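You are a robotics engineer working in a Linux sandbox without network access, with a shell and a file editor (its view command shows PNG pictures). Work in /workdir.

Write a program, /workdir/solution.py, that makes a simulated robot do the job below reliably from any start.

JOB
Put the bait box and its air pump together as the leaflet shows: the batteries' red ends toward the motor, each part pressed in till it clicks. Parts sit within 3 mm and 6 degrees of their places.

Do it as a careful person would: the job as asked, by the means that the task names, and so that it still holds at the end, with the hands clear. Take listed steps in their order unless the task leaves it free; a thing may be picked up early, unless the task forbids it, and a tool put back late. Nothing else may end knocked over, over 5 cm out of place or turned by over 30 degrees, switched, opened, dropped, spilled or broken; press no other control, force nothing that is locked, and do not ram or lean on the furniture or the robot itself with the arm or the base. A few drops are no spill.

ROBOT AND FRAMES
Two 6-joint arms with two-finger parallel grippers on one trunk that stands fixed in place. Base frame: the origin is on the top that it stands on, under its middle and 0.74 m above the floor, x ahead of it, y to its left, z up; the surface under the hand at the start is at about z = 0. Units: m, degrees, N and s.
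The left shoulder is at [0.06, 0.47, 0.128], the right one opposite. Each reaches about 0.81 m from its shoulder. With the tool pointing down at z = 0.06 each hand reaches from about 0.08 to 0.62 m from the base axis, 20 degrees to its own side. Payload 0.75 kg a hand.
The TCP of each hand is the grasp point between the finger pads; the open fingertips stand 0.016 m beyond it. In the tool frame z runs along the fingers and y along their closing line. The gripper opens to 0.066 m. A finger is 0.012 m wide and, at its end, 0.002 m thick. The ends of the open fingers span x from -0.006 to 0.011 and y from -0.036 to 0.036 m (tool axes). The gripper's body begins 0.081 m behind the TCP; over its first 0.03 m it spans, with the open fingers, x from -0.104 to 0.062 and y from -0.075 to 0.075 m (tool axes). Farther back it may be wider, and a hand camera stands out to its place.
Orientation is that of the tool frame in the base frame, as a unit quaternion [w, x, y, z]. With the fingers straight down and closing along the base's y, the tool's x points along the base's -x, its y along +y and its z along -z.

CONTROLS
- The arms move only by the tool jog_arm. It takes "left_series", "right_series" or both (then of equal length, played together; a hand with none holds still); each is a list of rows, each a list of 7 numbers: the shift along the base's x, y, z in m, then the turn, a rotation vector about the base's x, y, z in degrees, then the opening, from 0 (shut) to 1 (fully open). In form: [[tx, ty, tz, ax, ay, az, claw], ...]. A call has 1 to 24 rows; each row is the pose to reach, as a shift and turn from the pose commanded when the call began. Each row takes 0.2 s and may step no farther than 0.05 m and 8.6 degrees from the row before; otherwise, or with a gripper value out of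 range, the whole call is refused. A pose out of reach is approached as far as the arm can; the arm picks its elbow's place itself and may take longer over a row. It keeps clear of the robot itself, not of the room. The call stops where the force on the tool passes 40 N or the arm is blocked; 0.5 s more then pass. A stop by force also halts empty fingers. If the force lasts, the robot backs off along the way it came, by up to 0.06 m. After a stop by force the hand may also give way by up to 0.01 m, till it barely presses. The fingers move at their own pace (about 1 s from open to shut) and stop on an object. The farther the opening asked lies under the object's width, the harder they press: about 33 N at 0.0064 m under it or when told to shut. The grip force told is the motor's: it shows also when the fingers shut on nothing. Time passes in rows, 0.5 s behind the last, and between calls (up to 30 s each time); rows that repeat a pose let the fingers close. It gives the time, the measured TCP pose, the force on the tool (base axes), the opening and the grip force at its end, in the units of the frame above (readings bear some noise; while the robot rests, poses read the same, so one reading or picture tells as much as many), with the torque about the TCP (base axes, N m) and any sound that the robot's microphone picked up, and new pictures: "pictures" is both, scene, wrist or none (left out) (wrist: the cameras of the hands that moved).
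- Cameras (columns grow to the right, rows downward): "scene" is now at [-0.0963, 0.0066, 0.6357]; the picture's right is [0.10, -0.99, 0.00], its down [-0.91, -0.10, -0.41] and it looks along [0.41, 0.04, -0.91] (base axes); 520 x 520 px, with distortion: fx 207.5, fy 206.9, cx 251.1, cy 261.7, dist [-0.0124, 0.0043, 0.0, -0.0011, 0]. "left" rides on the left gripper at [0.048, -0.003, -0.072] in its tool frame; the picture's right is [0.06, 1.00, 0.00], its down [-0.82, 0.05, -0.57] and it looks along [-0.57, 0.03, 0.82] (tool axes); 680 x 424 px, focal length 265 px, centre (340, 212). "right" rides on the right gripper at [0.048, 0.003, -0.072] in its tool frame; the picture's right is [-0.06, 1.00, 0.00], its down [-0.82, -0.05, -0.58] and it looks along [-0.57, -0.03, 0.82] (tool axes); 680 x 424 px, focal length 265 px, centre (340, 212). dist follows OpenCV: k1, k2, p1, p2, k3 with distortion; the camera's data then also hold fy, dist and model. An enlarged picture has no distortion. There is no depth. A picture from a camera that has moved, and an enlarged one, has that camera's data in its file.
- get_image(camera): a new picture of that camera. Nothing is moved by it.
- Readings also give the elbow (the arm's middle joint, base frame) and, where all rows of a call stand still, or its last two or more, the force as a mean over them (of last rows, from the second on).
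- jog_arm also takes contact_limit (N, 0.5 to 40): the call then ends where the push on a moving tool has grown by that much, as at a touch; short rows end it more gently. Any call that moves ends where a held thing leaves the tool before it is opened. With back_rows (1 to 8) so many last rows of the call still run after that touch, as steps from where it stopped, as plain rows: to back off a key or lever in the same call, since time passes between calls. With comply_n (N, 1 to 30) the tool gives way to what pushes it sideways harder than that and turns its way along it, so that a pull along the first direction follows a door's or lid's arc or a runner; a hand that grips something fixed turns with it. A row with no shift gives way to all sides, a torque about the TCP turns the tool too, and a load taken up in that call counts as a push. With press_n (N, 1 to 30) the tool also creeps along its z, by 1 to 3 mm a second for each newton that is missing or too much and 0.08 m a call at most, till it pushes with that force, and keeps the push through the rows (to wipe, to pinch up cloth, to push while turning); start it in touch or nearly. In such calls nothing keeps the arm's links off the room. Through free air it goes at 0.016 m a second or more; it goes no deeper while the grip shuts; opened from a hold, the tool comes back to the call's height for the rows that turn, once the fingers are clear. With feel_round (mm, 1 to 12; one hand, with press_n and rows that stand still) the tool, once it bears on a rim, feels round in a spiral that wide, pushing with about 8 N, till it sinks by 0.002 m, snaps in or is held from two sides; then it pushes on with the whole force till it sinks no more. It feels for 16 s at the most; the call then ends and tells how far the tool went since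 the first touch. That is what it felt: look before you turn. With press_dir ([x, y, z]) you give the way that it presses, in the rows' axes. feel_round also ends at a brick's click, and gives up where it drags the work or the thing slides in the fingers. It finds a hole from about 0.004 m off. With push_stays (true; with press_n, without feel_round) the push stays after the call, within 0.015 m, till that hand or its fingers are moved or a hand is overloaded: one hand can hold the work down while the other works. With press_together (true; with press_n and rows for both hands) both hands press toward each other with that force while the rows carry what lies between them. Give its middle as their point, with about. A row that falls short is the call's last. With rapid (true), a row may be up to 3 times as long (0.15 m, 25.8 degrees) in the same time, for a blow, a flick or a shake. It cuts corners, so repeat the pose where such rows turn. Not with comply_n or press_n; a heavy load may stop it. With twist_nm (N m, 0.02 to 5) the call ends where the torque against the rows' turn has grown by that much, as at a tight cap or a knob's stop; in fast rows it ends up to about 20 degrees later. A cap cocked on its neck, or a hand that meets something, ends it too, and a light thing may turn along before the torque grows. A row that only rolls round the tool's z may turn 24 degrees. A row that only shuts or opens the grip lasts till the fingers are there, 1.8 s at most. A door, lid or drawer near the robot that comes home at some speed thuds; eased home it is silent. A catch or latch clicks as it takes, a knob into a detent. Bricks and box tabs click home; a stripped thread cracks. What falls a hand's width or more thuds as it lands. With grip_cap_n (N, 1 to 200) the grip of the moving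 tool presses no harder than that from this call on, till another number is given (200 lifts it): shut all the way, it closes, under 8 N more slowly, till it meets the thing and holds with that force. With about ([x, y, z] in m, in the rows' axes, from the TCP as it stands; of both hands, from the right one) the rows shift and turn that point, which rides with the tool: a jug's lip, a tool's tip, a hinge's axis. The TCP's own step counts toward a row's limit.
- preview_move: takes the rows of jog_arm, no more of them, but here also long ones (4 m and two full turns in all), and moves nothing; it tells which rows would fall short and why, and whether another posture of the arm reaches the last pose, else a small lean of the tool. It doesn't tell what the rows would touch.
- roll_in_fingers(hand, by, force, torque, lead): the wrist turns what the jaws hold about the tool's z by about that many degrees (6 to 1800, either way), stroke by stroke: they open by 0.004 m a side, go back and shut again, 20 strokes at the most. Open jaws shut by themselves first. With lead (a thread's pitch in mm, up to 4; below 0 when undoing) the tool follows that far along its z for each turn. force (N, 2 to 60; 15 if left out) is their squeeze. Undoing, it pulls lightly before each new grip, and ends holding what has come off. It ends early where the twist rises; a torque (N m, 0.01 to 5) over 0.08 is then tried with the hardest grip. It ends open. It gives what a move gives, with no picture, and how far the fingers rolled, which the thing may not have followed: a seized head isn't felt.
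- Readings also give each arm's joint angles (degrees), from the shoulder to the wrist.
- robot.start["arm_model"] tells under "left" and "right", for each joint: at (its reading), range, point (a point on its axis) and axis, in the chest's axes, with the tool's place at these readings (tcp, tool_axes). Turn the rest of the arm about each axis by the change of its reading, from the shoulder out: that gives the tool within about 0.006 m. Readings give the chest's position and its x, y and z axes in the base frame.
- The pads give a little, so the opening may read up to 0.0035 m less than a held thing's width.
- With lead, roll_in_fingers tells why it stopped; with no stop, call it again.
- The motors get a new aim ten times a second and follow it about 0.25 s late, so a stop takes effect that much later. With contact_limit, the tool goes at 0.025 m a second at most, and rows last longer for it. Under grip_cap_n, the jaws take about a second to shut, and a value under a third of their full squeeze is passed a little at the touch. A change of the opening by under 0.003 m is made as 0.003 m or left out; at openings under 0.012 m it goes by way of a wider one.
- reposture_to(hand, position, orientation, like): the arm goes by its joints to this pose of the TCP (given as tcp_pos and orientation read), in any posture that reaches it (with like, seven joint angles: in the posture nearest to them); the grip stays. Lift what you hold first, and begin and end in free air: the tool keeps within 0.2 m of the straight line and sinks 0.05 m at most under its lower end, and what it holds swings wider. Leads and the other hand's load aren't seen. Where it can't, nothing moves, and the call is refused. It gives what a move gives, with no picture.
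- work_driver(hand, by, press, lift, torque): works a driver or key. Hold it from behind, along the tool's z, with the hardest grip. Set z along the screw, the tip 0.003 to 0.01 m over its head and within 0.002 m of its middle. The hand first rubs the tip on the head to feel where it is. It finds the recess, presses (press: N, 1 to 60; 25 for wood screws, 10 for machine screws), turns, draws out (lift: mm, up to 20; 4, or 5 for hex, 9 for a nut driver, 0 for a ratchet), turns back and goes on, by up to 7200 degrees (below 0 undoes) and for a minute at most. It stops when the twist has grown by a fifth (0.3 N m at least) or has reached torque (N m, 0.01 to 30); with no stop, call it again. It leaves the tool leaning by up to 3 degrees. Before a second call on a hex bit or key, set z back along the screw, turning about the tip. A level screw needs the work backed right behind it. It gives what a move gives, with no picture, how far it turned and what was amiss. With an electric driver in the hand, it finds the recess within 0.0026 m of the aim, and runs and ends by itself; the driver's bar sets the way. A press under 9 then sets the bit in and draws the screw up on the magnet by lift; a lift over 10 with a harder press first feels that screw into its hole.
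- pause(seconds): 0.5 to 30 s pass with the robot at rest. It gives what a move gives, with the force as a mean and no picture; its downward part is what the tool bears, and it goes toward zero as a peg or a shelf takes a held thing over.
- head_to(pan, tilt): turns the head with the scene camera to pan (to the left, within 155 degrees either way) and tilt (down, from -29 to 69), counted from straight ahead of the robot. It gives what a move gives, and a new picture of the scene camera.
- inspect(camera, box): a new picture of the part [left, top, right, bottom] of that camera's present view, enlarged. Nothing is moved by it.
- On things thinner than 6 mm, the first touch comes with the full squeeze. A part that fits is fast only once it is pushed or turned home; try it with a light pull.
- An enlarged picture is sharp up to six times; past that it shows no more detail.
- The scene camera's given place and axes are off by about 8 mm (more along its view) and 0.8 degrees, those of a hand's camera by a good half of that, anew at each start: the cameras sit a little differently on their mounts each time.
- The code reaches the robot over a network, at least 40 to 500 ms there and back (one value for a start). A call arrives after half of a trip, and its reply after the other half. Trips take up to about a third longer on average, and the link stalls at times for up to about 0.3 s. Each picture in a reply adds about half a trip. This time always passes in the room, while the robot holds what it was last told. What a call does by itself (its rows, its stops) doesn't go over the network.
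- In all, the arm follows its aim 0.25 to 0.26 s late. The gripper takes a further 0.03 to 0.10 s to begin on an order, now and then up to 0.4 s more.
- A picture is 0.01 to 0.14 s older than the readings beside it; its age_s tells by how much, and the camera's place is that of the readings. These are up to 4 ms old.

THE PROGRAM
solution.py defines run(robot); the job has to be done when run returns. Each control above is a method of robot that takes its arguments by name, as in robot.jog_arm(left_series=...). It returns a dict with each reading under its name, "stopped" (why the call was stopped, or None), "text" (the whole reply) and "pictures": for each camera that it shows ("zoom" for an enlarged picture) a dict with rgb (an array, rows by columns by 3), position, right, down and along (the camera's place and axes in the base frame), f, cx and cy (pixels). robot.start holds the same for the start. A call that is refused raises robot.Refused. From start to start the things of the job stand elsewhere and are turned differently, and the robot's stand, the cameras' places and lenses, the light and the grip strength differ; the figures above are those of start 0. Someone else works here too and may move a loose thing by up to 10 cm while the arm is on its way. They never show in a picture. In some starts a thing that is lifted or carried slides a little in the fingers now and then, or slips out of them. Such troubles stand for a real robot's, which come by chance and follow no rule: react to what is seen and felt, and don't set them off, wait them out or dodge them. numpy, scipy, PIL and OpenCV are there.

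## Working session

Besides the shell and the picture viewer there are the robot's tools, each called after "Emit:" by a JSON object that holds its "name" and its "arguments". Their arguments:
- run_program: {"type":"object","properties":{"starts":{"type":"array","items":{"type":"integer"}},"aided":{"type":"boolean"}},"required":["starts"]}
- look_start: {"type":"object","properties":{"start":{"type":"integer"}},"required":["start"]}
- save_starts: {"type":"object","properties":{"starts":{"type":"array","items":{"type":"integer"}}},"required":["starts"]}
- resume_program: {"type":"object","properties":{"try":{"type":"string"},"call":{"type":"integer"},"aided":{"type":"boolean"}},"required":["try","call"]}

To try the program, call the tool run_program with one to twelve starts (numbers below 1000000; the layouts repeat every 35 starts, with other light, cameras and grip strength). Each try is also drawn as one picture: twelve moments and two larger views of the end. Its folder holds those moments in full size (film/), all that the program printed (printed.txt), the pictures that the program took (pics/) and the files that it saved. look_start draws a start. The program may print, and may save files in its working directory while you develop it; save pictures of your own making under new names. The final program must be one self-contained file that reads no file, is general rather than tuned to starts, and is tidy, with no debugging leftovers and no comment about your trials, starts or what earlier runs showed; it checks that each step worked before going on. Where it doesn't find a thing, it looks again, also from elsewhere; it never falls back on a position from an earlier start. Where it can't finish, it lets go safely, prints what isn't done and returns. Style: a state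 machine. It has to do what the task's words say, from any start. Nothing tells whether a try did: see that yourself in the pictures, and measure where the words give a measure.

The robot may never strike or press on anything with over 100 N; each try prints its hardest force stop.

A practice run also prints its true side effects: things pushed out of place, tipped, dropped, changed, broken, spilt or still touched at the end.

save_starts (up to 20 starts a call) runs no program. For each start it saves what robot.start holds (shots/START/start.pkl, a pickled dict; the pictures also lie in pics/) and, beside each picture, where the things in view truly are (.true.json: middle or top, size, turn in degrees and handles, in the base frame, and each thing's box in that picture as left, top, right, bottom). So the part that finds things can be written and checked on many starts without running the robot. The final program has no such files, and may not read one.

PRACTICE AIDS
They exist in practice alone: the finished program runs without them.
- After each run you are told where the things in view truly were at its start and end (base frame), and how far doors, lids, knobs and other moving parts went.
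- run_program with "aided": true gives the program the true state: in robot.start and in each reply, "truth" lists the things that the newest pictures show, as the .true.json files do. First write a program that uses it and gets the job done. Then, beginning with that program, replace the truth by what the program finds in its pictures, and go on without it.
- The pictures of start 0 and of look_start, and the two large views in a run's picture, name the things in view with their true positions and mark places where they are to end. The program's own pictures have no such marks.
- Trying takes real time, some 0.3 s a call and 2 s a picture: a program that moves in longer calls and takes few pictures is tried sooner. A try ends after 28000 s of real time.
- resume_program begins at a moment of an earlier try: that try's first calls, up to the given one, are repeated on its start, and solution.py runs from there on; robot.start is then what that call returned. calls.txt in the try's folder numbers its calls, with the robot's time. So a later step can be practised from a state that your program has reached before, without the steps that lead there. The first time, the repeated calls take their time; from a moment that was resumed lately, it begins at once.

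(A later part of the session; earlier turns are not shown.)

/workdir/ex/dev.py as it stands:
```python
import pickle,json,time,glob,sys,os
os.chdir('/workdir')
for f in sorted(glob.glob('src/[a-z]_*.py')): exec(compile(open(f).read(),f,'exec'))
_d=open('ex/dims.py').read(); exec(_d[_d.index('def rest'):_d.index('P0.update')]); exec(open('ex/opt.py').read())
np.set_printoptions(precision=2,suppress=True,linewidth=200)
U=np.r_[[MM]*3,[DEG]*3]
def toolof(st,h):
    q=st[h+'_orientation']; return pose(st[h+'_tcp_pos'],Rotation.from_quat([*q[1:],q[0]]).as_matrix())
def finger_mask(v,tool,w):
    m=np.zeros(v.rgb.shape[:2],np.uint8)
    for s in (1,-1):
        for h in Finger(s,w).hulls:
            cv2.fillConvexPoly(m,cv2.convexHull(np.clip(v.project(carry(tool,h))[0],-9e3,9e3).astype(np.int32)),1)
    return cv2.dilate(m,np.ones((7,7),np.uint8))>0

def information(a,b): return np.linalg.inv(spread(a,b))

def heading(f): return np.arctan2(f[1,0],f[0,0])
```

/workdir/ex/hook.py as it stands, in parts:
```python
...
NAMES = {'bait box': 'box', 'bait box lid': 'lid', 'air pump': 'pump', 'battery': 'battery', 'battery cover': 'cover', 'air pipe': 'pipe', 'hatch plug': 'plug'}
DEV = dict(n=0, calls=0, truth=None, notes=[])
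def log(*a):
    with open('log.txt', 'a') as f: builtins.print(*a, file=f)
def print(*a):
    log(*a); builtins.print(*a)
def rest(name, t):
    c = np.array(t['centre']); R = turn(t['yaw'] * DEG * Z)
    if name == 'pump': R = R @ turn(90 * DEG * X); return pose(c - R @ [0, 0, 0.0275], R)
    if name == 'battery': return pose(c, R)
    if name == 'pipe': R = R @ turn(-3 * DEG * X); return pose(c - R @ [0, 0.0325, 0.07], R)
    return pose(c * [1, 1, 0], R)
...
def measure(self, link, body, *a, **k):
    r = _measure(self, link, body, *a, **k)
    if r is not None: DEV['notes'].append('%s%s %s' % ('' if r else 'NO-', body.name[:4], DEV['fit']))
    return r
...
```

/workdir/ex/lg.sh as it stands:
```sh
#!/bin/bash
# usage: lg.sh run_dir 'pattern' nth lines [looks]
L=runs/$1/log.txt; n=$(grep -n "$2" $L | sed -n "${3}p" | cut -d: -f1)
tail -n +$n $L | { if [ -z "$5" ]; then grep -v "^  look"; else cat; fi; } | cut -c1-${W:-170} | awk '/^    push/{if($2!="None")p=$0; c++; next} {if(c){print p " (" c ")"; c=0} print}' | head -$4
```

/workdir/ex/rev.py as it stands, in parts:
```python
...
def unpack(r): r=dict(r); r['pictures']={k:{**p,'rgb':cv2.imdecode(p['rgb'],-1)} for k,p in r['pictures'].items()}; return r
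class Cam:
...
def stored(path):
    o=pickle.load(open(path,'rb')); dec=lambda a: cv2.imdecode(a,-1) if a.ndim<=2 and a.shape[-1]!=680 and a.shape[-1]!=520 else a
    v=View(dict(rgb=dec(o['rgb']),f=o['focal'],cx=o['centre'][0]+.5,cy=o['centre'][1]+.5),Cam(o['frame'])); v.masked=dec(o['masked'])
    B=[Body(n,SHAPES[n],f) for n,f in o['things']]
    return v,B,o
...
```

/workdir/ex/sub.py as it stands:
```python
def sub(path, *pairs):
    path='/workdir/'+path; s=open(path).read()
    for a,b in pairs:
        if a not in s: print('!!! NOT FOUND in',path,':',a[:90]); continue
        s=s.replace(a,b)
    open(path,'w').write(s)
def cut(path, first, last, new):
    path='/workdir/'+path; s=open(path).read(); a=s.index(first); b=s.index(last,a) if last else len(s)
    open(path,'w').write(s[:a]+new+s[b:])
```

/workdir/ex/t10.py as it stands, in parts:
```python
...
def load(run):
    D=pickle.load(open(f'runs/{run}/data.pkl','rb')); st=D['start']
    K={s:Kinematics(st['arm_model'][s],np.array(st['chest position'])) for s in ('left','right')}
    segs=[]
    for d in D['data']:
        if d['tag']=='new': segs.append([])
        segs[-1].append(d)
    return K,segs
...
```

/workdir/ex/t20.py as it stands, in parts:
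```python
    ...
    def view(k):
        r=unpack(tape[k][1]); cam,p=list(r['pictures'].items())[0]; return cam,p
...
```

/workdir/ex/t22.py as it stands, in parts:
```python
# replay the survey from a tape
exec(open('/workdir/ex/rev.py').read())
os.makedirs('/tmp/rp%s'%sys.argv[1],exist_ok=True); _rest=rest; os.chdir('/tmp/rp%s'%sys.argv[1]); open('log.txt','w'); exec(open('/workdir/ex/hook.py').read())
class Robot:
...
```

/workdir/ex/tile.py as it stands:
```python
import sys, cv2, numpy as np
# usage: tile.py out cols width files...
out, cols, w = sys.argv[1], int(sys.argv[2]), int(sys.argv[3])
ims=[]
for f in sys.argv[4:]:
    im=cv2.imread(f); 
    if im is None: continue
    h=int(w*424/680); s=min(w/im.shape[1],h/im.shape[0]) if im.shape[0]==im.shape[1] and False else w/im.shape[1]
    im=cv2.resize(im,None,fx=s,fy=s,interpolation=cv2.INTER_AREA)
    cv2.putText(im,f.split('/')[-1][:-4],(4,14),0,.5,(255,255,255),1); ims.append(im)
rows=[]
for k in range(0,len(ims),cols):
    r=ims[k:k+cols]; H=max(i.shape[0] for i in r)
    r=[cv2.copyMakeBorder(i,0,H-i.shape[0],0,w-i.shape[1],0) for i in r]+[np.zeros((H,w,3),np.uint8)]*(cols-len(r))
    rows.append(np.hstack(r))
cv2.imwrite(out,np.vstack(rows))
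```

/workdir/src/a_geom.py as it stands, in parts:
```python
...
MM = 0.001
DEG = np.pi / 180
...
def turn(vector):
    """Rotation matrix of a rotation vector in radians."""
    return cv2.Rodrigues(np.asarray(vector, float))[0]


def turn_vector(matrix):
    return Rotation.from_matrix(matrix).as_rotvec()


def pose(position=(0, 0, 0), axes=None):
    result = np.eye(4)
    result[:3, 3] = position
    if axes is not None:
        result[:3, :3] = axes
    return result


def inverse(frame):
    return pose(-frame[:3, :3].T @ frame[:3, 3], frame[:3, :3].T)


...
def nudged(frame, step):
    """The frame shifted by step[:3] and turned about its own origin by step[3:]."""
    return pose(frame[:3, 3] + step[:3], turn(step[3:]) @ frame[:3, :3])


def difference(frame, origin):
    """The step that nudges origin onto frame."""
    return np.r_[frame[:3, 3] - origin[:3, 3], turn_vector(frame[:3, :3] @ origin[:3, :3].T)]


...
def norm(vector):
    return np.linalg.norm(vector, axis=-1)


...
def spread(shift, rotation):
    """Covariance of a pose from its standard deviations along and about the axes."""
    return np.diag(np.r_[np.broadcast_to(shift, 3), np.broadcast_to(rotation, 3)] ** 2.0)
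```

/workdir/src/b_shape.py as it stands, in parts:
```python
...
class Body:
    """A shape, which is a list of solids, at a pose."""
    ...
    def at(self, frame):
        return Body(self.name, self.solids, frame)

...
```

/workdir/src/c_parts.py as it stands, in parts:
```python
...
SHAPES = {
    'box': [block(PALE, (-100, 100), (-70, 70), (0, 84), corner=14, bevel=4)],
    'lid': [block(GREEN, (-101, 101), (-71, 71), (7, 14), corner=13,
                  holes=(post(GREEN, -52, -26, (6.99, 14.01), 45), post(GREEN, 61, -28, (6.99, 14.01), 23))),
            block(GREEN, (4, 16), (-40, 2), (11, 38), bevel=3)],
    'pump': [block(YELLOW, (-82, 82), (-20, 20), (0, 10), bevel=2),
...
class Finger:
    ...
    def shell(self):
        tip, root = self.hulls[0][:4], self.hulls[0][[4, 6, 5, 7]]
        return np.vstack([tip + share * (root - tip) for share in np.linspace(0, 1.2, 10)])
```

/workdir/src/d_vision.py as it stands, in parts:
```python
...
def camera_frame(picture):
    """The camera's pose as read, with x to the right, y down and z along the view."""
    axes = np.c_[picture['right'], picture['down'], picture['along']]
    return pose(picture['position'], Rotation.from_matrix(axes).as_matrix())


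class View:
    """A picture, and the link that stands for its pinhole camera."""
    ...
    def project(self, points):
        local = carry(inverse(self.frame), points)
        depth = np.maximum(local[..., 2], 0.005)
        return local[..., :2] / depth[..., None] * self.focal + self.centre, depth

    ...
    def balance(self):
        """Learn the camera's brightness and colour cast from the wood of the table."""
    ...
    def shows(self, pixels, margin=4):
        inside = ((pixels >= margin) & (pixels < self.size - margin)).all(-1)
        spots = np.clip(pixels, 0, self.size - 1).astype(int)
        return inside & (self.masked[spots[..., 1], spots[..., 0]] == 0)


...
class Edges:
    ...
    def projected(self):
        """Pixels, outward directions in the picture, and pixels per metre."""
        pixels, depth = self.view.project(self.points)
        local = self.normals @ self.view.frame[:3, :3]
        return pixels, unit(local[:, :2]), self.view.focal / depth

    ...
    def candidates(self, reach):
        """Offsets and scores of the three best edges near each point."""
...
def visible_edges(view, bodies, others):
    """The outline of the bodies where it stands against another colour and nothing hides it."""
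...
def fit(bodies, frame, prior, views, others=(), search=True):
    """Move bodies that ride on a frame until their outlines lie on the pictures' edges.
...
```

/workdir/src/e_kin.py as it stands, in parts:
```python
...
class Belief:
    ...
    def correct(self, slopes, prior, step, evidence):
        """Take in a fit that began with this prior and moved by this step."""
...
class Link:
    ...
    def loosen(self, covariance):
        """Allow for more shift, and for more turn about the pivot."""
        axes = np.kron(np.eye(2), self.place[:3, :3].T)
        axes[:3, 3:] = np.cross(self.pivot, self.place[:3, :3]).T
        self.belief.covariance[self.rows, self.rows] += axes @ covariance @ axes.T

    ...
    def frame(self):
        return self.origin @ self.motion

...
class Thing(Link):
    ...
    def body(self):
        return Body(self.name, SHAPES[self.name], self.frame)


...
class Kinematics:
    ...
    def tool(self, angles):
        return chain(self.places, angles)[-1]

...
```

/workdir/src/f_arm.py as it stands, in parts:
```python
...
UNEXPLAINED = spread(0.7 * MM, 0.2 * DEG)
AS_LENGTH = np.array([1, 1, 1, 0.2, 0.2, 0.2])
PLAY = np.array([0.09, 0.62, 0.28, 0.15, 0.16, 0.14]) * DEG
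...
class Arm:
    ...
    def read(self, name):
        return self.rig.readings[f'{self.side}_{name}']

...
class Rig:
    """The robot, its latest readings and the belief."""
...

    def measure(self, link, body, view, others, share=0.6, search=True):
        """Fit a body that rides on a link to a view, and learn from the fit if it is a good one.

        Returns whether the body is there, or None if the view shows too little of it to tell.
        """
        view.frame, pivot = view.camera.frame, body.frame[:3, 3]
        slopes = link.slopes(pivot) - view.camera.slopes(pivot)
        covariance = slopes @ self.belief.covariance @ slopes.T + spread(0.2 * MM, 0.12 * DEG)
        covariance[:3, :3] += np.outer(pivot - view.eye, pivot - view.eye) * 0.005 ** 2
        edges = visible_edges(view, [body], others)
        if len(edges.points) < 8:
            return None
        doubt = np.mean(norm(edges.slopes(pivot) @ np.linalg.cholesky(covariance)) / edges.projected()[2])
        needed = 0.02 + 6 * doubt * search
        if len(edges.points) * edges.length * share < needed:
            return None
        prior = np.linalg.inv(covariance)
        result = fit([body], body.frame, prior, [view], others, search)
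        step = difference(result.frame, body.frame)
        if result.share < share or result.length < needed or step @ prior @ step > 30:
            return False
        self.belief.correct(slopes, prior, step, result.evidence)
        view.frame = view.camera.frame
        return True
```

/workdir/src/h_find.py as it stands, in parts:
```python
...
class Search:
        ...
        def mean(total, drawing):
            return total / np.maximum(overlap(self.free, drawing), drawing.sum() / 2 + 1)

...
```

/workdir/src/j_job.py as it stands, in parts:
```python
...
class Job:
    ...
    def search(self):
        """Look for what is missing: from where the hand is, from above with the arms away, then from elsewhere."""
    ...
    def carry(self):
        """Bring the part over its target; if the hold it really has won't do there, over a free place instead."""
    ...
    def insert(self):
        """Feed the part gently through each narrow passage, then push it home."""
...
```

```bash
cd /workdir && W=250 ex/lg.sh 017_start12 "== SURVEY" 1 36 1 | grep -v "settle\|scene: $\|left: $"
```

```text
== SURVEY   call 0 t 0 dodge 
  locate leaflet [549  32   0]/[  0   0 -90] 3.4s
  locate box [224  13   0]/[ 0  0 -7] 4.1s
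  look 5 scene: box 0.99/792 d4.7,0.5 x0
  locate lid [176 246   0]/[ 0  0 67] 4.3s
  look 6 scene: lid 0.98/888 d4.4,0.5 x2
  locate lid [176 246   0]/[ 0  0 67] 10.1s
  locate pump [ 196 -253   20]/[71 66 66] 8.9s
  look 8 scene: pump 0.95/631 d3.0,0.2 x0
  locate pump [ 196 -253   20]/[71 66 66] 19.4s
  locate cover [412 119   0]/[ 0  0 28] 0.7s
  look 10 scene: cove 1.00/348 d4.7,0.1 x1
  locate plug [434 -50   0]/[0 0 0] 0.6s
  look 11 scene: plug 1.00/228 d7.0,0.2 x2
  locate battery [ 395 -132   13]/[  0   0 171] 2.4s
  look 12 scene: batt 0.89/168 d0.3,0.1 x0
  locate battery [ 255 -117   13]/[ 0  0 32] 0.4s
  look 13 scene: batt 0.76/152 d1.7,1.6 x0
  locate pipe False 0.1s
  locate pipe False 0.1s
  locate pipe [ 424 -319    8]/[ -3   1 -70] 1.9s
  look 14 scene: pipe 0.99/364 d3.7,1.2 x0
  look 15 left: fing 0.99/179 d5.0,0.2 x2; box 0.87/400 d59.2,8.7 x5; lid 0.98/616 d8.8,0.7 x22; cove 1.00/384 d2.9,0.4 x9; plug 0.87/216 d3.4,0.2 x2; batt 0.80/156 d1.1,0.2 x2; pipe 0.83/60 d0.4,0.1 x0
  look 16 left: fing 1.00/179 d0.1,0.2 x0; box 0.95/620 d10.8,0.3 x22; lid 0.94/468 d2.5,0.3 x8; pump 0.89/432 d3.7,0.4 x3; cove 1.00/360 d1.4,0.1 x3; batt 0.73/144 d0.5,0.1 x1; pipe 0.78/72 d3.5,0.5 x5
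  look 17 left: fing 1.00/173 d0.1,0.1 x0; box 0.87/180 d7.3,0.7 x11; cove 1.00/316 d2.5,0.4 x4; plug 0.89/68 d1.7,0.3 x3; batt 0.81/120 d2.1,0.4 x4
  look 18 right: fing 0.97/175 d2.7,0.4 x1; pump 0.93/684 d13.5,6.0 x7; cove 1.00/296 d10.1,0.9 x7; plug 1.00/244 d2.0,0.6 x6; batt 0.92/184 d1.1,0.1 x2; NO-pipe 0.53/32 d0.8,0.3 x0; box 0.91/240 d1.7,0.5 x4
  look 19 right: fing 0.98/177 d0.1,0.2 x0; box 1.00/732 d10.1,0.5 x18; lid 0.84/544 d6.1,0.9 x14; pump 0.91/320 d1.9,0.2 x7; cove 1.00/176 d1.3,0.2 x3; plug 1.00/120 d1.6,0.2 x5; batt 0.92/184 d0.3,0.1 x0; batt 0.97/240 d1.6,0.7 x7
  look 20 right: fing 0.97/167 d0.1,0.1 x0; box 1.00/204 d3.1,0.4 x1; cove 1.00/188 d0.8,0.1 x0; plug 1.00/84 d0.3,0.0 x0; batt 0.98/184 d0.7,0.0 x0; pipe 0.97/312 d1.7,0.4 x0
  TRUTH bait box [222  22  43] y-7 t0; bait box lid [176 257  19] y66 t0; air pump [ 220 -244   20] y85 t90; battery [ 391 -121   13] y171 t0; battery [ 251 -107   13] y32 t0; battery cover [411 128  17] y-152 t0; air pipe [ 449 -294   77] y-71 t3; h
== CHOOSE   call 22 t 44 dodge 
```

```bash
cd /workdir && R=runs/017_start12; python3 ex/tile.py v/a.png 2 680 $R/o015.jpg $R/o016.jpg $R/o017.jpg $R/o029.jpg; for s in 1 3 5 6 7 8 9 10 11 12 13 14; do echo -n "$s: "; sed -n '1,/== CHOOSE/p' runs/017_start$s/log.txt | grep "look.*\(left\|right\):" | grep -o "d[0-9.]*,[0-9.]* x[0-9]*" | awk '{split($1,a,","); d=substr(a[1],2)+0; x=substr($2,2)+0; if(d>m)m=d; if(a[2]+0>r)r=a[2]+0; s+=x;n++; if(x>X)X=x} END{printf "maxd %.0f maxrot %.1f meanchi %.1f maxchi %d\n",m,r,s/n,X}'; done
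```

```text
1: maxd 44 maxrot 6.1 meanchi 1.4 maxchi 7
3: maxd 17 maxrot 4.3 meanchi 0.9 maxchi 7
5: maxd 48 maxrot 5.2 meanchi 4.0 maxchi 26
6: maxd 19 maxrot 2.8 meanchi 1.1 maxchi 6
7: maxd 28 maxrot 4.1 meanchi 2.5 maxchi 23
8: maxd 25 maxrot 5.5 meanchi 2.4 maxchi 12
9: maxd 34 maxrot 5.4 meanchi 2.0 maxchi 11
10: maxd 11 maxrot 3.5 meanchi 1.5 maxchi 15
11: maxd 26 maxrot 4.0 meanchi 1.4 maxchi 8
12: maxd 59 maxrot 8.7 meanchi 4.7 maxchi 22
13: maxd 50 maxrot 8.0 meanchi 1.3 maxchi 14
14: maxd 22 maxrot 3.2 meanchi 1.8 maxchi 10
```

View /workdir/v/a.png

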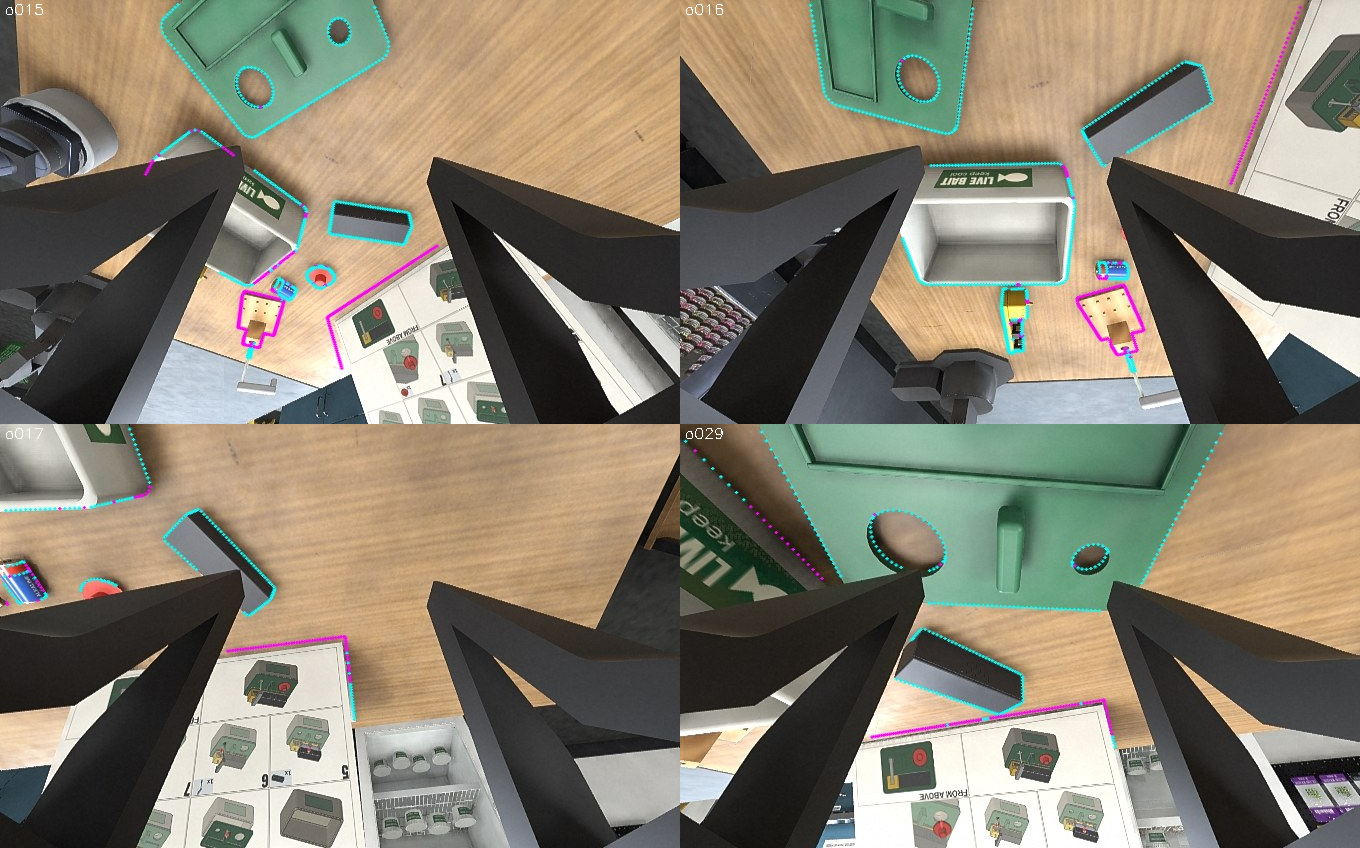

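```bash
cd /workdir && cat >> ex/t22.py <<'E'
    import re
    L=open('log.txt').read().split('START')[-1]; X_=[int(x) for l in L.split('\n') if re.search('look.*(left|right):',l) for x in re.findall(r' x(\d+)',l)]
    builtins.print('   chi mean %.1f max %d NO %d'%(np.mean(X_),max(X_),L.count('NO-')),flush=True)
E
export OMP_NUM_THREADS=1; (python3 ex/t22.py 0 2 4 6 8 10 > /tmp/a.txt &  python3 ex/t22.py 1 3 5 7 9 11 > /tmp/b.txt; wait); cat /tmp/a.txt /tmp/b.txt | paste - - | sed 's/CHOOSE True//; s/  */ /g' | sort -n
```

```text
0 12s box [ -1 0 0 179] lid [ 2 0 0 -1] pum [-5 -1 0 -1] cov [ 5 -4 0 179] plu [ 0 -5 0 -121] bat [ 0 -3 0 -1] bat [-6 -5 0 0] pip [-4 -6 0 -1]	 chi mean 1.4 max 7 NO 0
1 16s box [3 5 1 0] lid [2 7 0 0] pum [1 4 0 0] cov [ 3 6 0 -1] plu [ 1 5 0 -103] bat [2 4 0 0] bat [2 4 0 0] pip [2 3 0 0]	 chi mean 1.4 max 6 NO 0
2 12s box [ -1 2 1 -180] lid [-1 3 0 1] pum [-1 0 0 0] cov [0 3 0 1] plu [-1 3 0 70] bat [0 1 0 1] bat [0 1 0 1] pip [-1 0 0 0]	 chi mean 1.6 max 9 NO 1
3 12s box [3 4 0 0] lid [4 4 0 0] pum [1 2 0 0] cov [ 4 3 0 179] plu [ 2 2 0 -77] bat [2 3 0 0] bat [2 1 0 0] pip [ 2 1 -1 -1]	 chi mean 1.1 max 6 NO 1
4 9s box [6 1 1 0] lid [4 2 0 0] pum [ 6 -1 0 0] cov [ 6 3 0 180] plu [ 7 3 0 170] bat [6 1 0 0] bat [ 7 -1 0 0] pip [ 8 -1 0 1]	 chi mean 1.4 max 9 NO 0
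5 10s box [-1 4 1 1] lid [-6 4 0 1] pum [-1 -1 0 1] cov [-3 12 0 1] plu? [-4 7 0 15] bat [1 1 0 1] bat [1 6 0 0] pip [2 2 0 1]	 chi mean 3.7 max 23 NO 1
6 10s box [ 4 -1 0 0] lid [5 1 0 0] pum [ 3 -1 0 0] cov [6 2 0 0] plu [ 6 0 0 -85] bat [ 4 0 0 -1] bat [2 0 0 0] pip [ 2 -2 0 0]	 chi mean 1.3 max 7 NO 0
7 9s box [ 8 -1 0 -180] lid [6 2 0 0] pum [ 7 -3 0 0] cov [ 8 2 0 -180] plu [ 8 0 0 -76] bat [ 6 -1 0 0] bat [8 1 0 0] pip [ 9 -2 -1 0]	 chi mean 2.4 max 15 NO 1
8 14s box [-2 -1 1 0] lid [-2 0 0 -1] pum [-3 -3 0 0] cov [ 0 0 0 180] plu [-1 -1 0 82] bat [-1 -3 0 -1] bat [-2 -3 0 0] pip [-4 -4 1 -1]	 chi mean 2.9 max 16 NO 1
9 11s box [3 4 0 0] lid [2 9 0 1] pum [4 2 0 0] cov [3 6 0 1] plu [ 2 6 0 -175] bat [5 5 0 0] bat [6 2 0 0] pip [6 3 0 0]	 chi mean 1.9 max 12 NO 1
10 11s box [ 2 -2 0 -180] lid [ 4 -2 0 0] pum [ 2 -3 0 0] cov [ 5 -1 0 -180] plu [ 4 0 0 -164] bat [ 2 -3 0 -1] bat [ 3 -3 0 1] pip [ 2 -4 0 1]	 chi mean 1.5 max 15 NO 2
11 10s box [ 4 1 0 180] lid [4 2 0 0] pum [ 3 0 0 -1] cov [3 2 0 0] plu [ 4 2 0 121] bat [3 1 0 1] bat [4 1 0 0] pip [ 3 0 0 -1]	 chi mean 1.5 max 9 NO 0
```

```bash
cd /workdir && python3 - <<'E'
import sys; sys.path.insert(0,'/workdir/ex')
from sub import *
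sub('src/f_arm.py',("def measure(self, link, body, view, others, share=0.6, search=True):","def measure(self, link, body, view, others, share=0.6, search=True, again=True):"),
("""        if result.share < share or result.length < needed or step @ prior @ step > 30:
            return False
        self.belief.correct(slopes, prior, step, result.evidence)
        view.frame = view.camera.frame
        return True
""","""        surprising = step @ prior @ step > 30
        if result.share < share or result.length < needed:
            return False
        if surprising and again and result.share > 0.88 and result.length > 0.2:
            for arm in self.arms:
                arm.tool.loosen(SHAKEN)
            return self.measure(link, body, view, others, share, search, again=False)
        if surprising:
            return False
        if again and norm(step * AS_LENGTH) > 0.012:
            # After a long step the slopes are out of date: learn from the view only when they have been taken anew.
            self.belief.correct(slopes, prior, step, 0 * result.evidence)
            return self.measure(link, body.at(link.frame), view, others, share, search, again=False)
        self.belief.correct(slopes, prior, step, result.evidence)
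        view.frame = view.camera.frame
        return True
"""),
("AS_LENGTH = np","SHAKEN = spread(3 * MM, 1 * DEG)\nAS_LENGTH = np"))
sub('ex/hook.py',("    if r is not None: DEV['notes']","    if k.get('again') is False: DEV['notes'].append('AGAIN')\n    elif r is not None: DEV['notes']"))
E
export OMP_NUM_THREADS=1; (python3 ex/t22.py 0 2 4 6 8 10 > /tmp/a.txt &  python3 ex/t22.py 1 3 5 7 9 11 > /tmp/b.txt; wait); cat /tmp/a.txt /tmp/b.txt | paste - - | sed 's/CHOOSE True//; s/  */ /g' | sort -n; grep -A40 "START 5" /tmp/rp1/log.txt | grep "look.*\(left\|right\):" | head -6 | cut -c1-260
```

```text
0 12s box [ -1 0 0 179] lid [ 2 0 0 -1] pum [-5 0 0 -1] cov [ 5 -3 0 180] plu [ 0 -4 0 -121] bat [ 1 -3 0 -1] bat [-5 -4 0 0] pip [-3 -6 0 -1]	 chi mean 1.1 max 8 NO 0
1 15s box [4 5 1 0] lid [3 7 0 0] pum [0 5 0 0] cov [ 5 5 0 -1] plu [ 2 5 0 -103] bat [2 4 0 0] bat [2 3 0 0] pip [1 3 0 0]	 chi mean 1.0 max 5 NO 0
2 11s box [ -1 2 1 -180] lid [0 3 0 1] pum [-1 1 0 0] cov [0 4 0 0] plu [ 0 3 0 70] bat [0 1 0 1] bat [-1 1 0 0] pip [-1 0 0 0]	 chi mean 1.4 max 8 NO 1
3 13s box [3 4 0 0] lid [5 4 0 0] pum [1 2 0 0] cov [ 4 3 0 179] plu [ 2 2 0 -77] bat [2 3 0 0] bat [2 1 0 0] pip [ 2 1 -1 -1]	 chi mean 1.0 max 6 NO 1
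4 11s box [5 1 1 0] lid [4 2 0 0] pum [ 5 -1 0 0] cov [ 5 2 0 180] plu [ 7 3 0 170] bat [6 0 0 0] bat [ 6 -1 0 0] pip [ 7 -1 0 1]	 chi mean 1.3 max 9 NO 0
5 10s box [0 5 1 1] lid [-5 5 0 1] pum [-1 0 0 0] cov [-2 12 0 1] plu [-3 8 0 15] bat [1 2 0 1] bat [1 6 0 0] pip [3 2 0 1]	 chi mean 3.5 max 23 NO 0
6 10s box [4 0 0 0] lid [5 1 0 0] pum [ 3 -1 0 0] cov [7 2 0 0] plu [ 6 0 0 -85] bat [ 5 0 0 -1] bat [2 0 0 0] pip [ 2 -2 0 0]	 chi mean 1.3 max 7 NO 0
7 10s box [ 7 -1 0 -180] lid [5 2 0 0] pum [ 6 -2 0 0] cov [ 7 2 0 -180] plu [ 7 0 0 -76] bat [ 5 -1 0 0] bat [7 0 0 0] pip [ 7 -2 -1 0]	 chi mean 2.2 max 17 NO 1
8 11s box [-2 -1 1 0] lid [-1 0 0 -1] pum [-3 -3 0 0] cov [ 0 0 0 180] plu [-1 -1 0 82] bat [-2 -3 0 0] bat [-2 -3 0 0] pip [-4 -3 1 -1]	 chi mean 2.4 max 10 NO 0
9 8s box [2 4 0 0] lid [1 9 0 1] pum [3 3 0 0] cov [3 7 0 1] plu [ 1 6 0 -175] bat [4 6 0 0] bat [5 3 0 0] pip [5 4 0 0]	 chi mean 1.8 max 12 NO 1
10 8s box [ 2 -2 0 -180] lid [ 4 -2 0 0] pum [ 2 -3 0 0] cov [ 5 -1 0 -180] plu [ 4 0 0 -164] bat [ 3 -3 0 -1] bat [ 3 -3 0 1] pip [ 2 -4 0 1]	 chi mean 1.5 max 14 NO 2
11 7s box [ 4 2 0 180] lid [5 2 0 0] pum [ 3 1 0 -1] cov [4 2 0 0] plu [ 5 2 0 121] bat [3 1 0 1] bat [4 1 0 0] pip [ 3 1 0 -1]	 chi mean 1.5 max 10 NO 0
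  look 55 left: fing 0.98/173 d5.9,0.4 x3; AGAIN; lid 0.89/620 d2.7,0.1 x0; cove 1.00/64 d6.4,0.6 x3; plug 1.00/200 d2.5,0.2 x2; batt 0.82/128 d1.1,0.5 x0; pipe 1.00/68 d4.3,0.7 x1; box 0.95/368 d4.0,0.3 x14
  look 56 left: fing 1.00/180 d0.1,0.1 x0; box 0.95/616 d4.1,0.6 x3; lid 0.97/536 d2.1,0.2 x5; pump 0.96/608 d2.5,0.2 x2; plug 1.00/176 d6.3,0.1 x12; batt 0.61/92 d0.5,0.3 x0; pipe 0.85/92 d0.2,0.1 x0
  look 57 left: fing 0.98/164 d0.1,0.0 x0; box 0.95/152 d3.5,0.4 x1; cove 1.00/384 d1.6,0.2 x1; plug 0.70/124 d1.5,0.1 x5
  look 58 right: fing 1.00/180 d6.2,0.2 x3; AGAIN; box 0.96/440 d0.3,0.1 x0; pump 0.87/628 d5.7,0.3 x7; cove 1.00/384 d6.1,0.6 x5; plug 0.78/112 d2.1,0.1 x0; batt 0.87/164 d2.5,0.3 x12; batt 0.80/148 d3.3,0.6 x9; pipe 0.97/124 d0.4,0.2 x0
  look 59 right: fing 1.00/180 d0.2,0.1 x0; box 0.99/668 d2.8,0.2 x1; lid 0.94/824 d10.6,0.1 x23; pump 0.84/496 d2.1,0.2 x7; plug 0.98/244 d3.4,0.1 x3; batt 0.93/172 d0.5,0.1 x1; batt 0.92/180 d1.2,1.0 x3
  look 60 right: fing 1.00/169 d0.1,0.1 x0; box 1.00/328 d3.7,0.2 x2; plug 0.76/52 d1.0,0.2 x0; pipe 0.90/264 d1.1,0.2 x3
```

```bash
cd /workdir && cat > ex/t31.py <<'E'
exec(open('/workdir/ex/rev.py').read())
from scipy.optimize import least_squares
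def tape(n):
    st,t=pickle.load(open(f'/workdir/runs/015_start{n}/tape.pkl','rb')); return unpack(st),[unpack(r) for c,r in t]
for s in map(int,sys.argv[1:]):
    st,t=tape(s); T=[Body(NAMES[x['name']],SHAPES[NAMES[x['name']]],rest(NAMES[x['name']],x)) for x in t[0]['truth'] if x['name'] in NAMES]
    cam=Cam(camera_frame(t[0]['pictures']['scene'])); View(t[0]['pictures']['scene'],cam).balance(); P=[];Q=[]
    for r in t[1:4]:
        v=View(r['pictures']['zoom'],cam)
        for b in T:
            if not v.shows(v.project(b.shell())[0]).all(): continue
            f=fit([b],b.frame,np.linalg.inv(spread(15*MM,1.5*DEG)),[v],[o for o in T if o is not b])
            if f.share>.8:
                c=b.shell().mean(0); l=carry(inverse(cam.frame),carry(f.frame@inverse(b.frame),c)); P.append(c); Q.append(l[:2]/l[2])
    P=np.array(P);Q=np.array(Q)
    def res(x):
        l=carry(inverse(cam.frame@pose(x[:3]*MM,turn(x[3:6]*DEG))),P); k=1+(x[6]/100 if len(x)>6 else 0); n=l[:,:2]/l[:,2:]
        if len(x)>7: n=n*(1+x[7]/100*(n**2).sum(1,keepdims=True))
        return np.r_[((n*k-Q)*650).ravel(),x[:3]/40,x[3:6]/3]
    out=[]
    for n in (6,7):
        o=least_squares(res,np.zeros(n)); out.append('%s rms %.2f'%(o.x.round(1),np.sqrt((o.fun[:-6]**2).mean())))
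    print(s,len(P),' | '.join(out),flush=True)
E
export OMP_NUM_THREADS=1; (python3 ex/t31.py 0 2 4 6 8 10 > /tmp/a.txt &  python3 ex/t31.py 1 3 5 7 9 11 > /tmp/b.txt; wait); cat /tmp/a.txt /tmp/b.txt | sed 's/  */ /g' | sort -n
```

```text
0 7 [ 4.8 1.5 -2.7 0.4 0.2 -0.3] rms 0.28 | [ 4.8 1.5 -3. 0.4 0.2 -0.3 0. ] rms 0.28
1 7 [ 6.7 9.2 4.9 0.2 0.1 -0. ] rms 0.38 | [ 6.6 9.2 5.7 0.2 0.1 -0. -0.1] rms 0.38
2 9 [-2.3 12.4 10.6 0.2 0.5 0.2] rms 0.22 | [-2.5 13.7 0.3 0.3 0.5 0.2 1.4] rms 0.17
3 8 [-0.4 1.9 -3.3 0.5 -0.3 -0.2] rms 0.24 | [ 1.6 2.2 -17.4 0.6 -0.5 -0.2 2. ] rms 0.15
4 11 [-3.8 -6.2 -4.1 -0.4 0.4 0.7] rms 0.20 | [-4.1 -6.6 -1.6 -0.5 0.5 0.7 -0.3] rms 0.20
5 8 [10.5 1.8 5.5 -0.6 -0.2 0.6] rms 0.29 | [12.4 4.7 -9.8 -0.4 -0.4 0.6 2.1] rms 0.26
6 10 [ 1.4 -4.3 -0.7 1.2 0.1 0.7] rms 0.24 | [ 1. -4.8 2.7 1.1 0.2 0.7 -0.5] rms 0.23
7 8 [ 2.2 3.1 5.2 0.1 -0.1 0. ] rms 0.41 | [ 2.3 3.3 4. 0.1 -0.1 0. 0.2] rms 0.41
8 9 [-4.3 -0.2 8.6 -0.3 -0.5 -0.4] rms 0.29 | [-3.6 1.9 -7. -0.1 -0.5 -0.4 2.2] rms 0.20
9 8 [ 1.9 -4.6 -5.6 0.3 -0.2 0.7] rms 0.17 | [ 1.7 -4.8 -3.8 0.3 -0.2 0.7 -0.2] rms 0.17
10 8 [ 0.2 4. -15.7 0.3 0.2 0.4] rms 0.09 | [ 0.2 3.9 -13.9 0.3 0.2 0.4 -0.2] rms 0.10
11 7 [-6.9 5.1 -0.8 0.2 1.2 0.3] rms 0.19 | [-7.8 5.1 6.1 0.2 1.3 0.3 -1. ] rms 0.16
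```

```bash
cd /workdir && cat > ex/t32.py <<'E'
exec(open('/workdir/ex/rev.py').read())
from scipy.optimize import least_squares
import re
for s in sys.argv[1:]:
    R=f'runs/017_start{s}'; L=open(R+'/log.txt').read().split('== CHOOSE')[0]; out=[]
    for side in ('left','right'):
        data=[]
        for n in re.findall(r'look (\d+) %s:'%side,L):
            v,B,o=stored(R+'/o%03d.pkl'%int(n)); v.balance()
            T=[(NAMES[x['name']],rest(NAMES[x['name']],x)) for x in o['truth'] if x['name'] in NAMES]; rows=[]
            for b in B:
                c=[F for nm,F in T if nm==b.name]
                if not c or b.name in('pipe',): continue
                F=min(c,key=lambda F:norm((F-b.frame)[:3,3])); 
                if norm((F-b.frame)[:3,3])>.03: continue
                if b.name=='plug': F=pose(F[:3,3],b.frame[:3,:3])
                if norm(difference(F,b.frame)[3:])>1: F=F@pose(axes=turn(np.pi*Z))
                oth=[x for x in B if x is not b]
                if len(visible_edges(v,[b],oth).points)<20: continue
                f=fit([b],b.frame,np.linalg.inv(spread(4*MM,1.5*DEG)),[v],oth)
                if f.share<.8: continue
                e=visible_edges(v,[b.at(f.frame)],oth); pix,nrm,sc=e.projected(); off,sco=e.candidates(4); ok=(np.abs(off[:,0])<1.5)&(sco[:,0]>.2)
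                rows.append((F,carry(inverse(f.frame),e.points[ok]),(pix+nrm*off[:,:1])[ok],nrm[ok]))
            data.append((v,rows))
        def res(x,free):
            r=[]; k=3+6*len(data)
            for i,(v,rows) in enumerate(data):
                C=nudged(v.frame,x[3+6*i:9+6*i]*U)
                for F,P,pix,nrm in rows:
                    d=x[k:k+4]; k+=4; r.append(d[:3]*3); r.append(d[3:]*3)
                    l=carry(inverse(C)@nudged(F,np.r_[d[:2]*MM,0,0,0,d[2]*DEG]),P); p=l[:,:2]/l[:,2:]*v.focal*(1+free*x[0]/100)+v.centre+free*x[1:3]
                    r.append((((p-pix)*nrm).sum(1)+d[3])*.7)
            return np.concatenate(r+[x[:3]*.05,x[3:3+6*len(data)]*.03])
        n=3+6*len(data)+4*sum(len(r) for v,r in data)
        o0=least_squares(res,np.zeros(n),args=(0,)); o1=least_squares(res,np.zeros(n),args=(1,))
        out.append('%s f%+.1f%% c%s cost %.0f->%.0f'%(side,o1.x[0],o1.x[1:3].round(1),o0.cost,o1.cost))
    print(s,' | '.join(out),flush=True)
E
export OMP_NUM_THREADS=1; (python3 ex/t32.py 5 7 1 3 6 9 > /tmp/a.txt &  python3 ex/t32.py 12 8 13 14 10 11 > /tmp/b.txt; wait); cat /tmp/a.txt /tmp/b.txt | sed 's/  */ /g' | sort -n
```

```text
1 left f-0.3% c[-0.5 1. ] cost 40->40 | right f-1.1% c[ 1.4 -2.6] cost 55->52
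3 left f-1.5% c[-1.1 -2.2] cost 53->51 | right f-2.9% c[ 0.4 -4.8] cost 42->39
5 left f-1.9% c[-0.7 -0.9] cost 52->50 | right f-1.7% c[2.3 3. ] cost 78->66
6 left f-0.8% c[-0.3 -0.5] cost 42->41 | right f-0.8% c[ 0. -0.4] cost 42->42
7 left f-1.6% c[ 0.4 -1.2] cost 31->30 | right f-0.1% c[0.6 0.9] cost 79->78
8 left f-0.1% c[-2. 1.] cost 48->46 | right f-1.2% c[1.9 1. ] cost 53->49
9 left f+0.5% c[1. 0.3] cost 35->34 | right f-0.4% c[1. 2.4] cost 45->42
10 left f-1.5% c[-0.5 1.2] cost 76->68 | right f-1.3% c[ 0.3 -3.1] cost 41->40
11 left f-0.1% c[1.1 0.1] cost 32->31 | right f+1.7% c[-0.8 7.2] cost 56->53
12 left f-3.0% c[-0.4 -3.6] cost 43->38 | right f-2.8% c[ 0.5 -1.1] cost 73->63
13 left f-0.5% c[0.6 1. ] cost 32->31 | right f-0.3% c[-0. 0.4] cost 40->40
14 left f+0.1% c[1.2 2.1] cost 65->62 | right f+2.2% c[1.9 7.3] cost 67->64
```

```bash
cd /workdir && cat > ex/t33.py <<'E'
import sys
src=open('/workdir/ex/t22.py').read()
src=src.replace("for s in map(int,sys.argv[1:]):","""_m=Rig.measure
def mm(self,link,body,view,*a,**k):
    r=_m(self,link,body,view,*a,**k)
    if r and 'again' not in k and body.name!='fingers':
        C=camera_frame(self.robot.t[0]['pictures']['scene']); d=inverse(C)@self.scene.frame; sd=np.sqrt(np.diag(self.belief.covariance)[self.scene.rows])/U
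        builtins.print('S' if view.camera is self.scene else 'LR'[view.camera is self.arms[1].camera],body.name[:4],DEV['fit'],(np.r_[d[:3,3],turn_vector(d[:3,:3])]/U).round(1),sd.round(1))
    return r
Rig.measure=mm
for s in map(int,sys.argv[1:]):""")
exec(src)
E
python3 ex/t33.py 5 | sed 's/  */ /g' | head -34
```

```text
S box 0.95/764 d10.4,0.3 x0 [ 0.6 3. 6.9 -0. -0.2 0.2] [9. 8. 5.9 0.4 0.5 0.7]
S pump 0.94/668 d2.8,0.3 x0 [ 1. 1.1 5. -0.2 -0.3 0.2] [8.3 7.2 4.9 0.3 0.4 0.7]
S cove 1.00/352 d1.6,0.2 x0 [ 0.8 -0.1 4.7 -0.4 -0.3 0.2] [7.9 6.7 4.6 0.2 0.4 0.6]
S plug 1.00/208 d2.8,0.1 x0 [ 1. 0.2 4.3 -0.3 -0.3 0.2] [7.6 6.4 4.3 0.2 0.4 0.6]
S batt 0.90/180 d0.5,0.1 x0 [ 1.1 0.1 4.1 -0.4 -0.3 0.3] [7.3 6.1 4.1 0.2 0.4 0.6]
S batt 0.80/96 d1.7,0.3 x0 [ 1. 0. 3.8 -0.4 -0.3 0.3] [7.1 5.9 3.9 0.2 0.4 0.6]
S lid 0.98/888 d1.4,0.2 x0 [ 0.2 -0.9 3.1 -0.4 -0.2 0.2] [6.8 5.5 3.6 0.2 0.4 0.6]
S pipe 0.99/348 d7.9,1.3 x0 [-0.1 -0.8 2.5 -0.4 -0.2 0.2] [6.6 5.3 3.5 0.2 0.4 0.5]
L lid 0.89/620 d2.7,0.1 x0 [ 5.3 3.5 -0.2 -0.4 -0.4 -0.1] [5.4 4.4 2.9 0.2 0.3 0.5]
L cove 1.00/64 d6.4,0.6 x3 [ 4.6 2.6 0.9 -0.4 -0.4 -0.1] [5.4 4.2 2.8 0.2 0.3 0.5]
L plug 1.00/200 d2.5,0.2 x2 [ 4.5 1.8 0.4 -0.4 -0.3 -0. ] [5.4 4.1 2.8 0.2 0.3 0.5]
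L batt 0.82/128 d1.1,0.5 x0 [ 3.8 2. -0. -0.4 -0.3 -0. ] [5.2 4.1 2.7 0.2 0.3 0.5]
L pipe 1.00/68 d4.3,0.7 x1 [ 4.2 2. 0.4 -0.4 -0.4 -0. ] [5.2 4.1 2.7 0.2 0.3 0.5]
L box 0.95/368 d4.0,0.3 x14 [ 3.7 0.3 0.2 -0.6 -0.4 0.2] [5.2 4. 2.7 0.2 0.3 0.5]
L box 0.95/616 d4.1,0.6 x3 [ 5.8 0. 0.5 -0.6 -0.5 0.1] [4.3 3.9 2.5 0.2 0.3 0.4]
L lid 0.97/536 d2.1,0.2 x5 [ 6.5 1.5 0.2 -0.6 -0.6 -0. ] [4.1 3.8 2.5 0.1 0.3 0.4]
L pump 0.96/608 d2.5,0.2 x2 [ 7.1 0.6 -0.3 -0.7 -0.6 -0. ] [4.1 3.7 2.5 0.1 0.3 0.4]
L plug 1.00/176 d6.3,0.1 x12 [ 6.7 0.2 -1. -0.7 -0.6 -0. ] [4. 3.7 2.4 0.1 0.3 0.4]
L batt 0.61/92 d0.5,0.3 x0 [ 6.9 0.3 -1.1 -0.7 -0.6 -0. ] [4. 3.7 2.4 0.1 0.3 0.4]
L pipe 0.85/92 d0.2,0.1 x0 [ 6.8 0.3 -1. -0.7 -0.6 -0. ] [4. 3.7 2.4 0.1 0.3 0.4]
L box 0.95/152 d3.5,0.4 x1 [ 7.9 0.7 -1.2 -0.7 -0.7 -0.1] [3.8 3.7 2.4 0.1 0.3 0.4]
L cove 1.00/384 d1.6,0.2 x1 [ 8.2 0.9 -1.4 -0.7 -0.7 -0.2] [3.8 3.7 2.4 0.1 0.3 0.4]
L plug 0.70/124 d1.5,0.1 x5 [ 8.7 1.2 -1.4 -0.7 -0.7 -0.1] [3.7 3.7 2.4 0.1 0.3 0.4]
R box 0.96/440 d0.3,0.1 x0 [ 9.1 0.8 -1.2 -0.7 -0.7 -0.1] [3.6 3.1 2. 0.1 0.2 0.3]
R pump 0.87/628 d5.7,0.3 x7 [ 9.5 0.3 -2.1 -0.7 -0.7 -0.1] [3.5 2.9 1.9 0.1 0.2 0.3]
R cove 1.00/384 d6.1,0.6 x5 [ 8.6 0.2 -2.1 -0.7 -0.7 -0.2] [3.5 2.8 1.8 0.1 0.2 0.3]
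R plug 0.78/112 d2.1,0.1 x0 [ 8.6 0.3 -2.2 -0.7 -0.7 -0.2] [3.4 2.8 1.8 0.1 0.2 0.3]
R batt 0.87/164 d2.5,0.3 x12 [ 8.6 0.2 -3.3 -0.7 -0.6 -0.2] [3.4 2.8 1.8 0.1 0.2 0.3]
R batt 0.80/148 d3.3,0.6 x9 [ 9.9 -0.2 -3. -0.7 -0.7 -0.2] [3.4 2.8 1.8 0.1 0.2 0.3]
R pipe 0.97/124 d0.4,0.2 x0 [10. -0.2 -3. -0.7 -0.7 -0.2] [3.4 2.8 1.8 0.1 0.2 0.3]
R box 0.99/668 d2.8,0.2 x1 [10.3 -0.7 -2.5 -0.8 -0.7 -0.3] [3. 2.7 1.7 0.1 0.2 0.3]
R lid 0.94/824 d10.6,0.1 x23 [10.4 -2.2 -2.9 -0.8 -0.7 -0.3] [3. 2.6 1.6 0.1 0.2 0.3]
R pump 0.84/496 d2.1,0.2 x7 [10.5 -0.8 -3.4 -0.8 -0.6 -0.2] [3. 2.5 1.6 0.1 0.2 0.3]
R plug 0.98/244 d3.4,0.1 x3 [10.5 -0.9 -3.5 -0.8 -0.7 -0.2] [3. 2.5 1.6 0.1 0.2 0.3]
```

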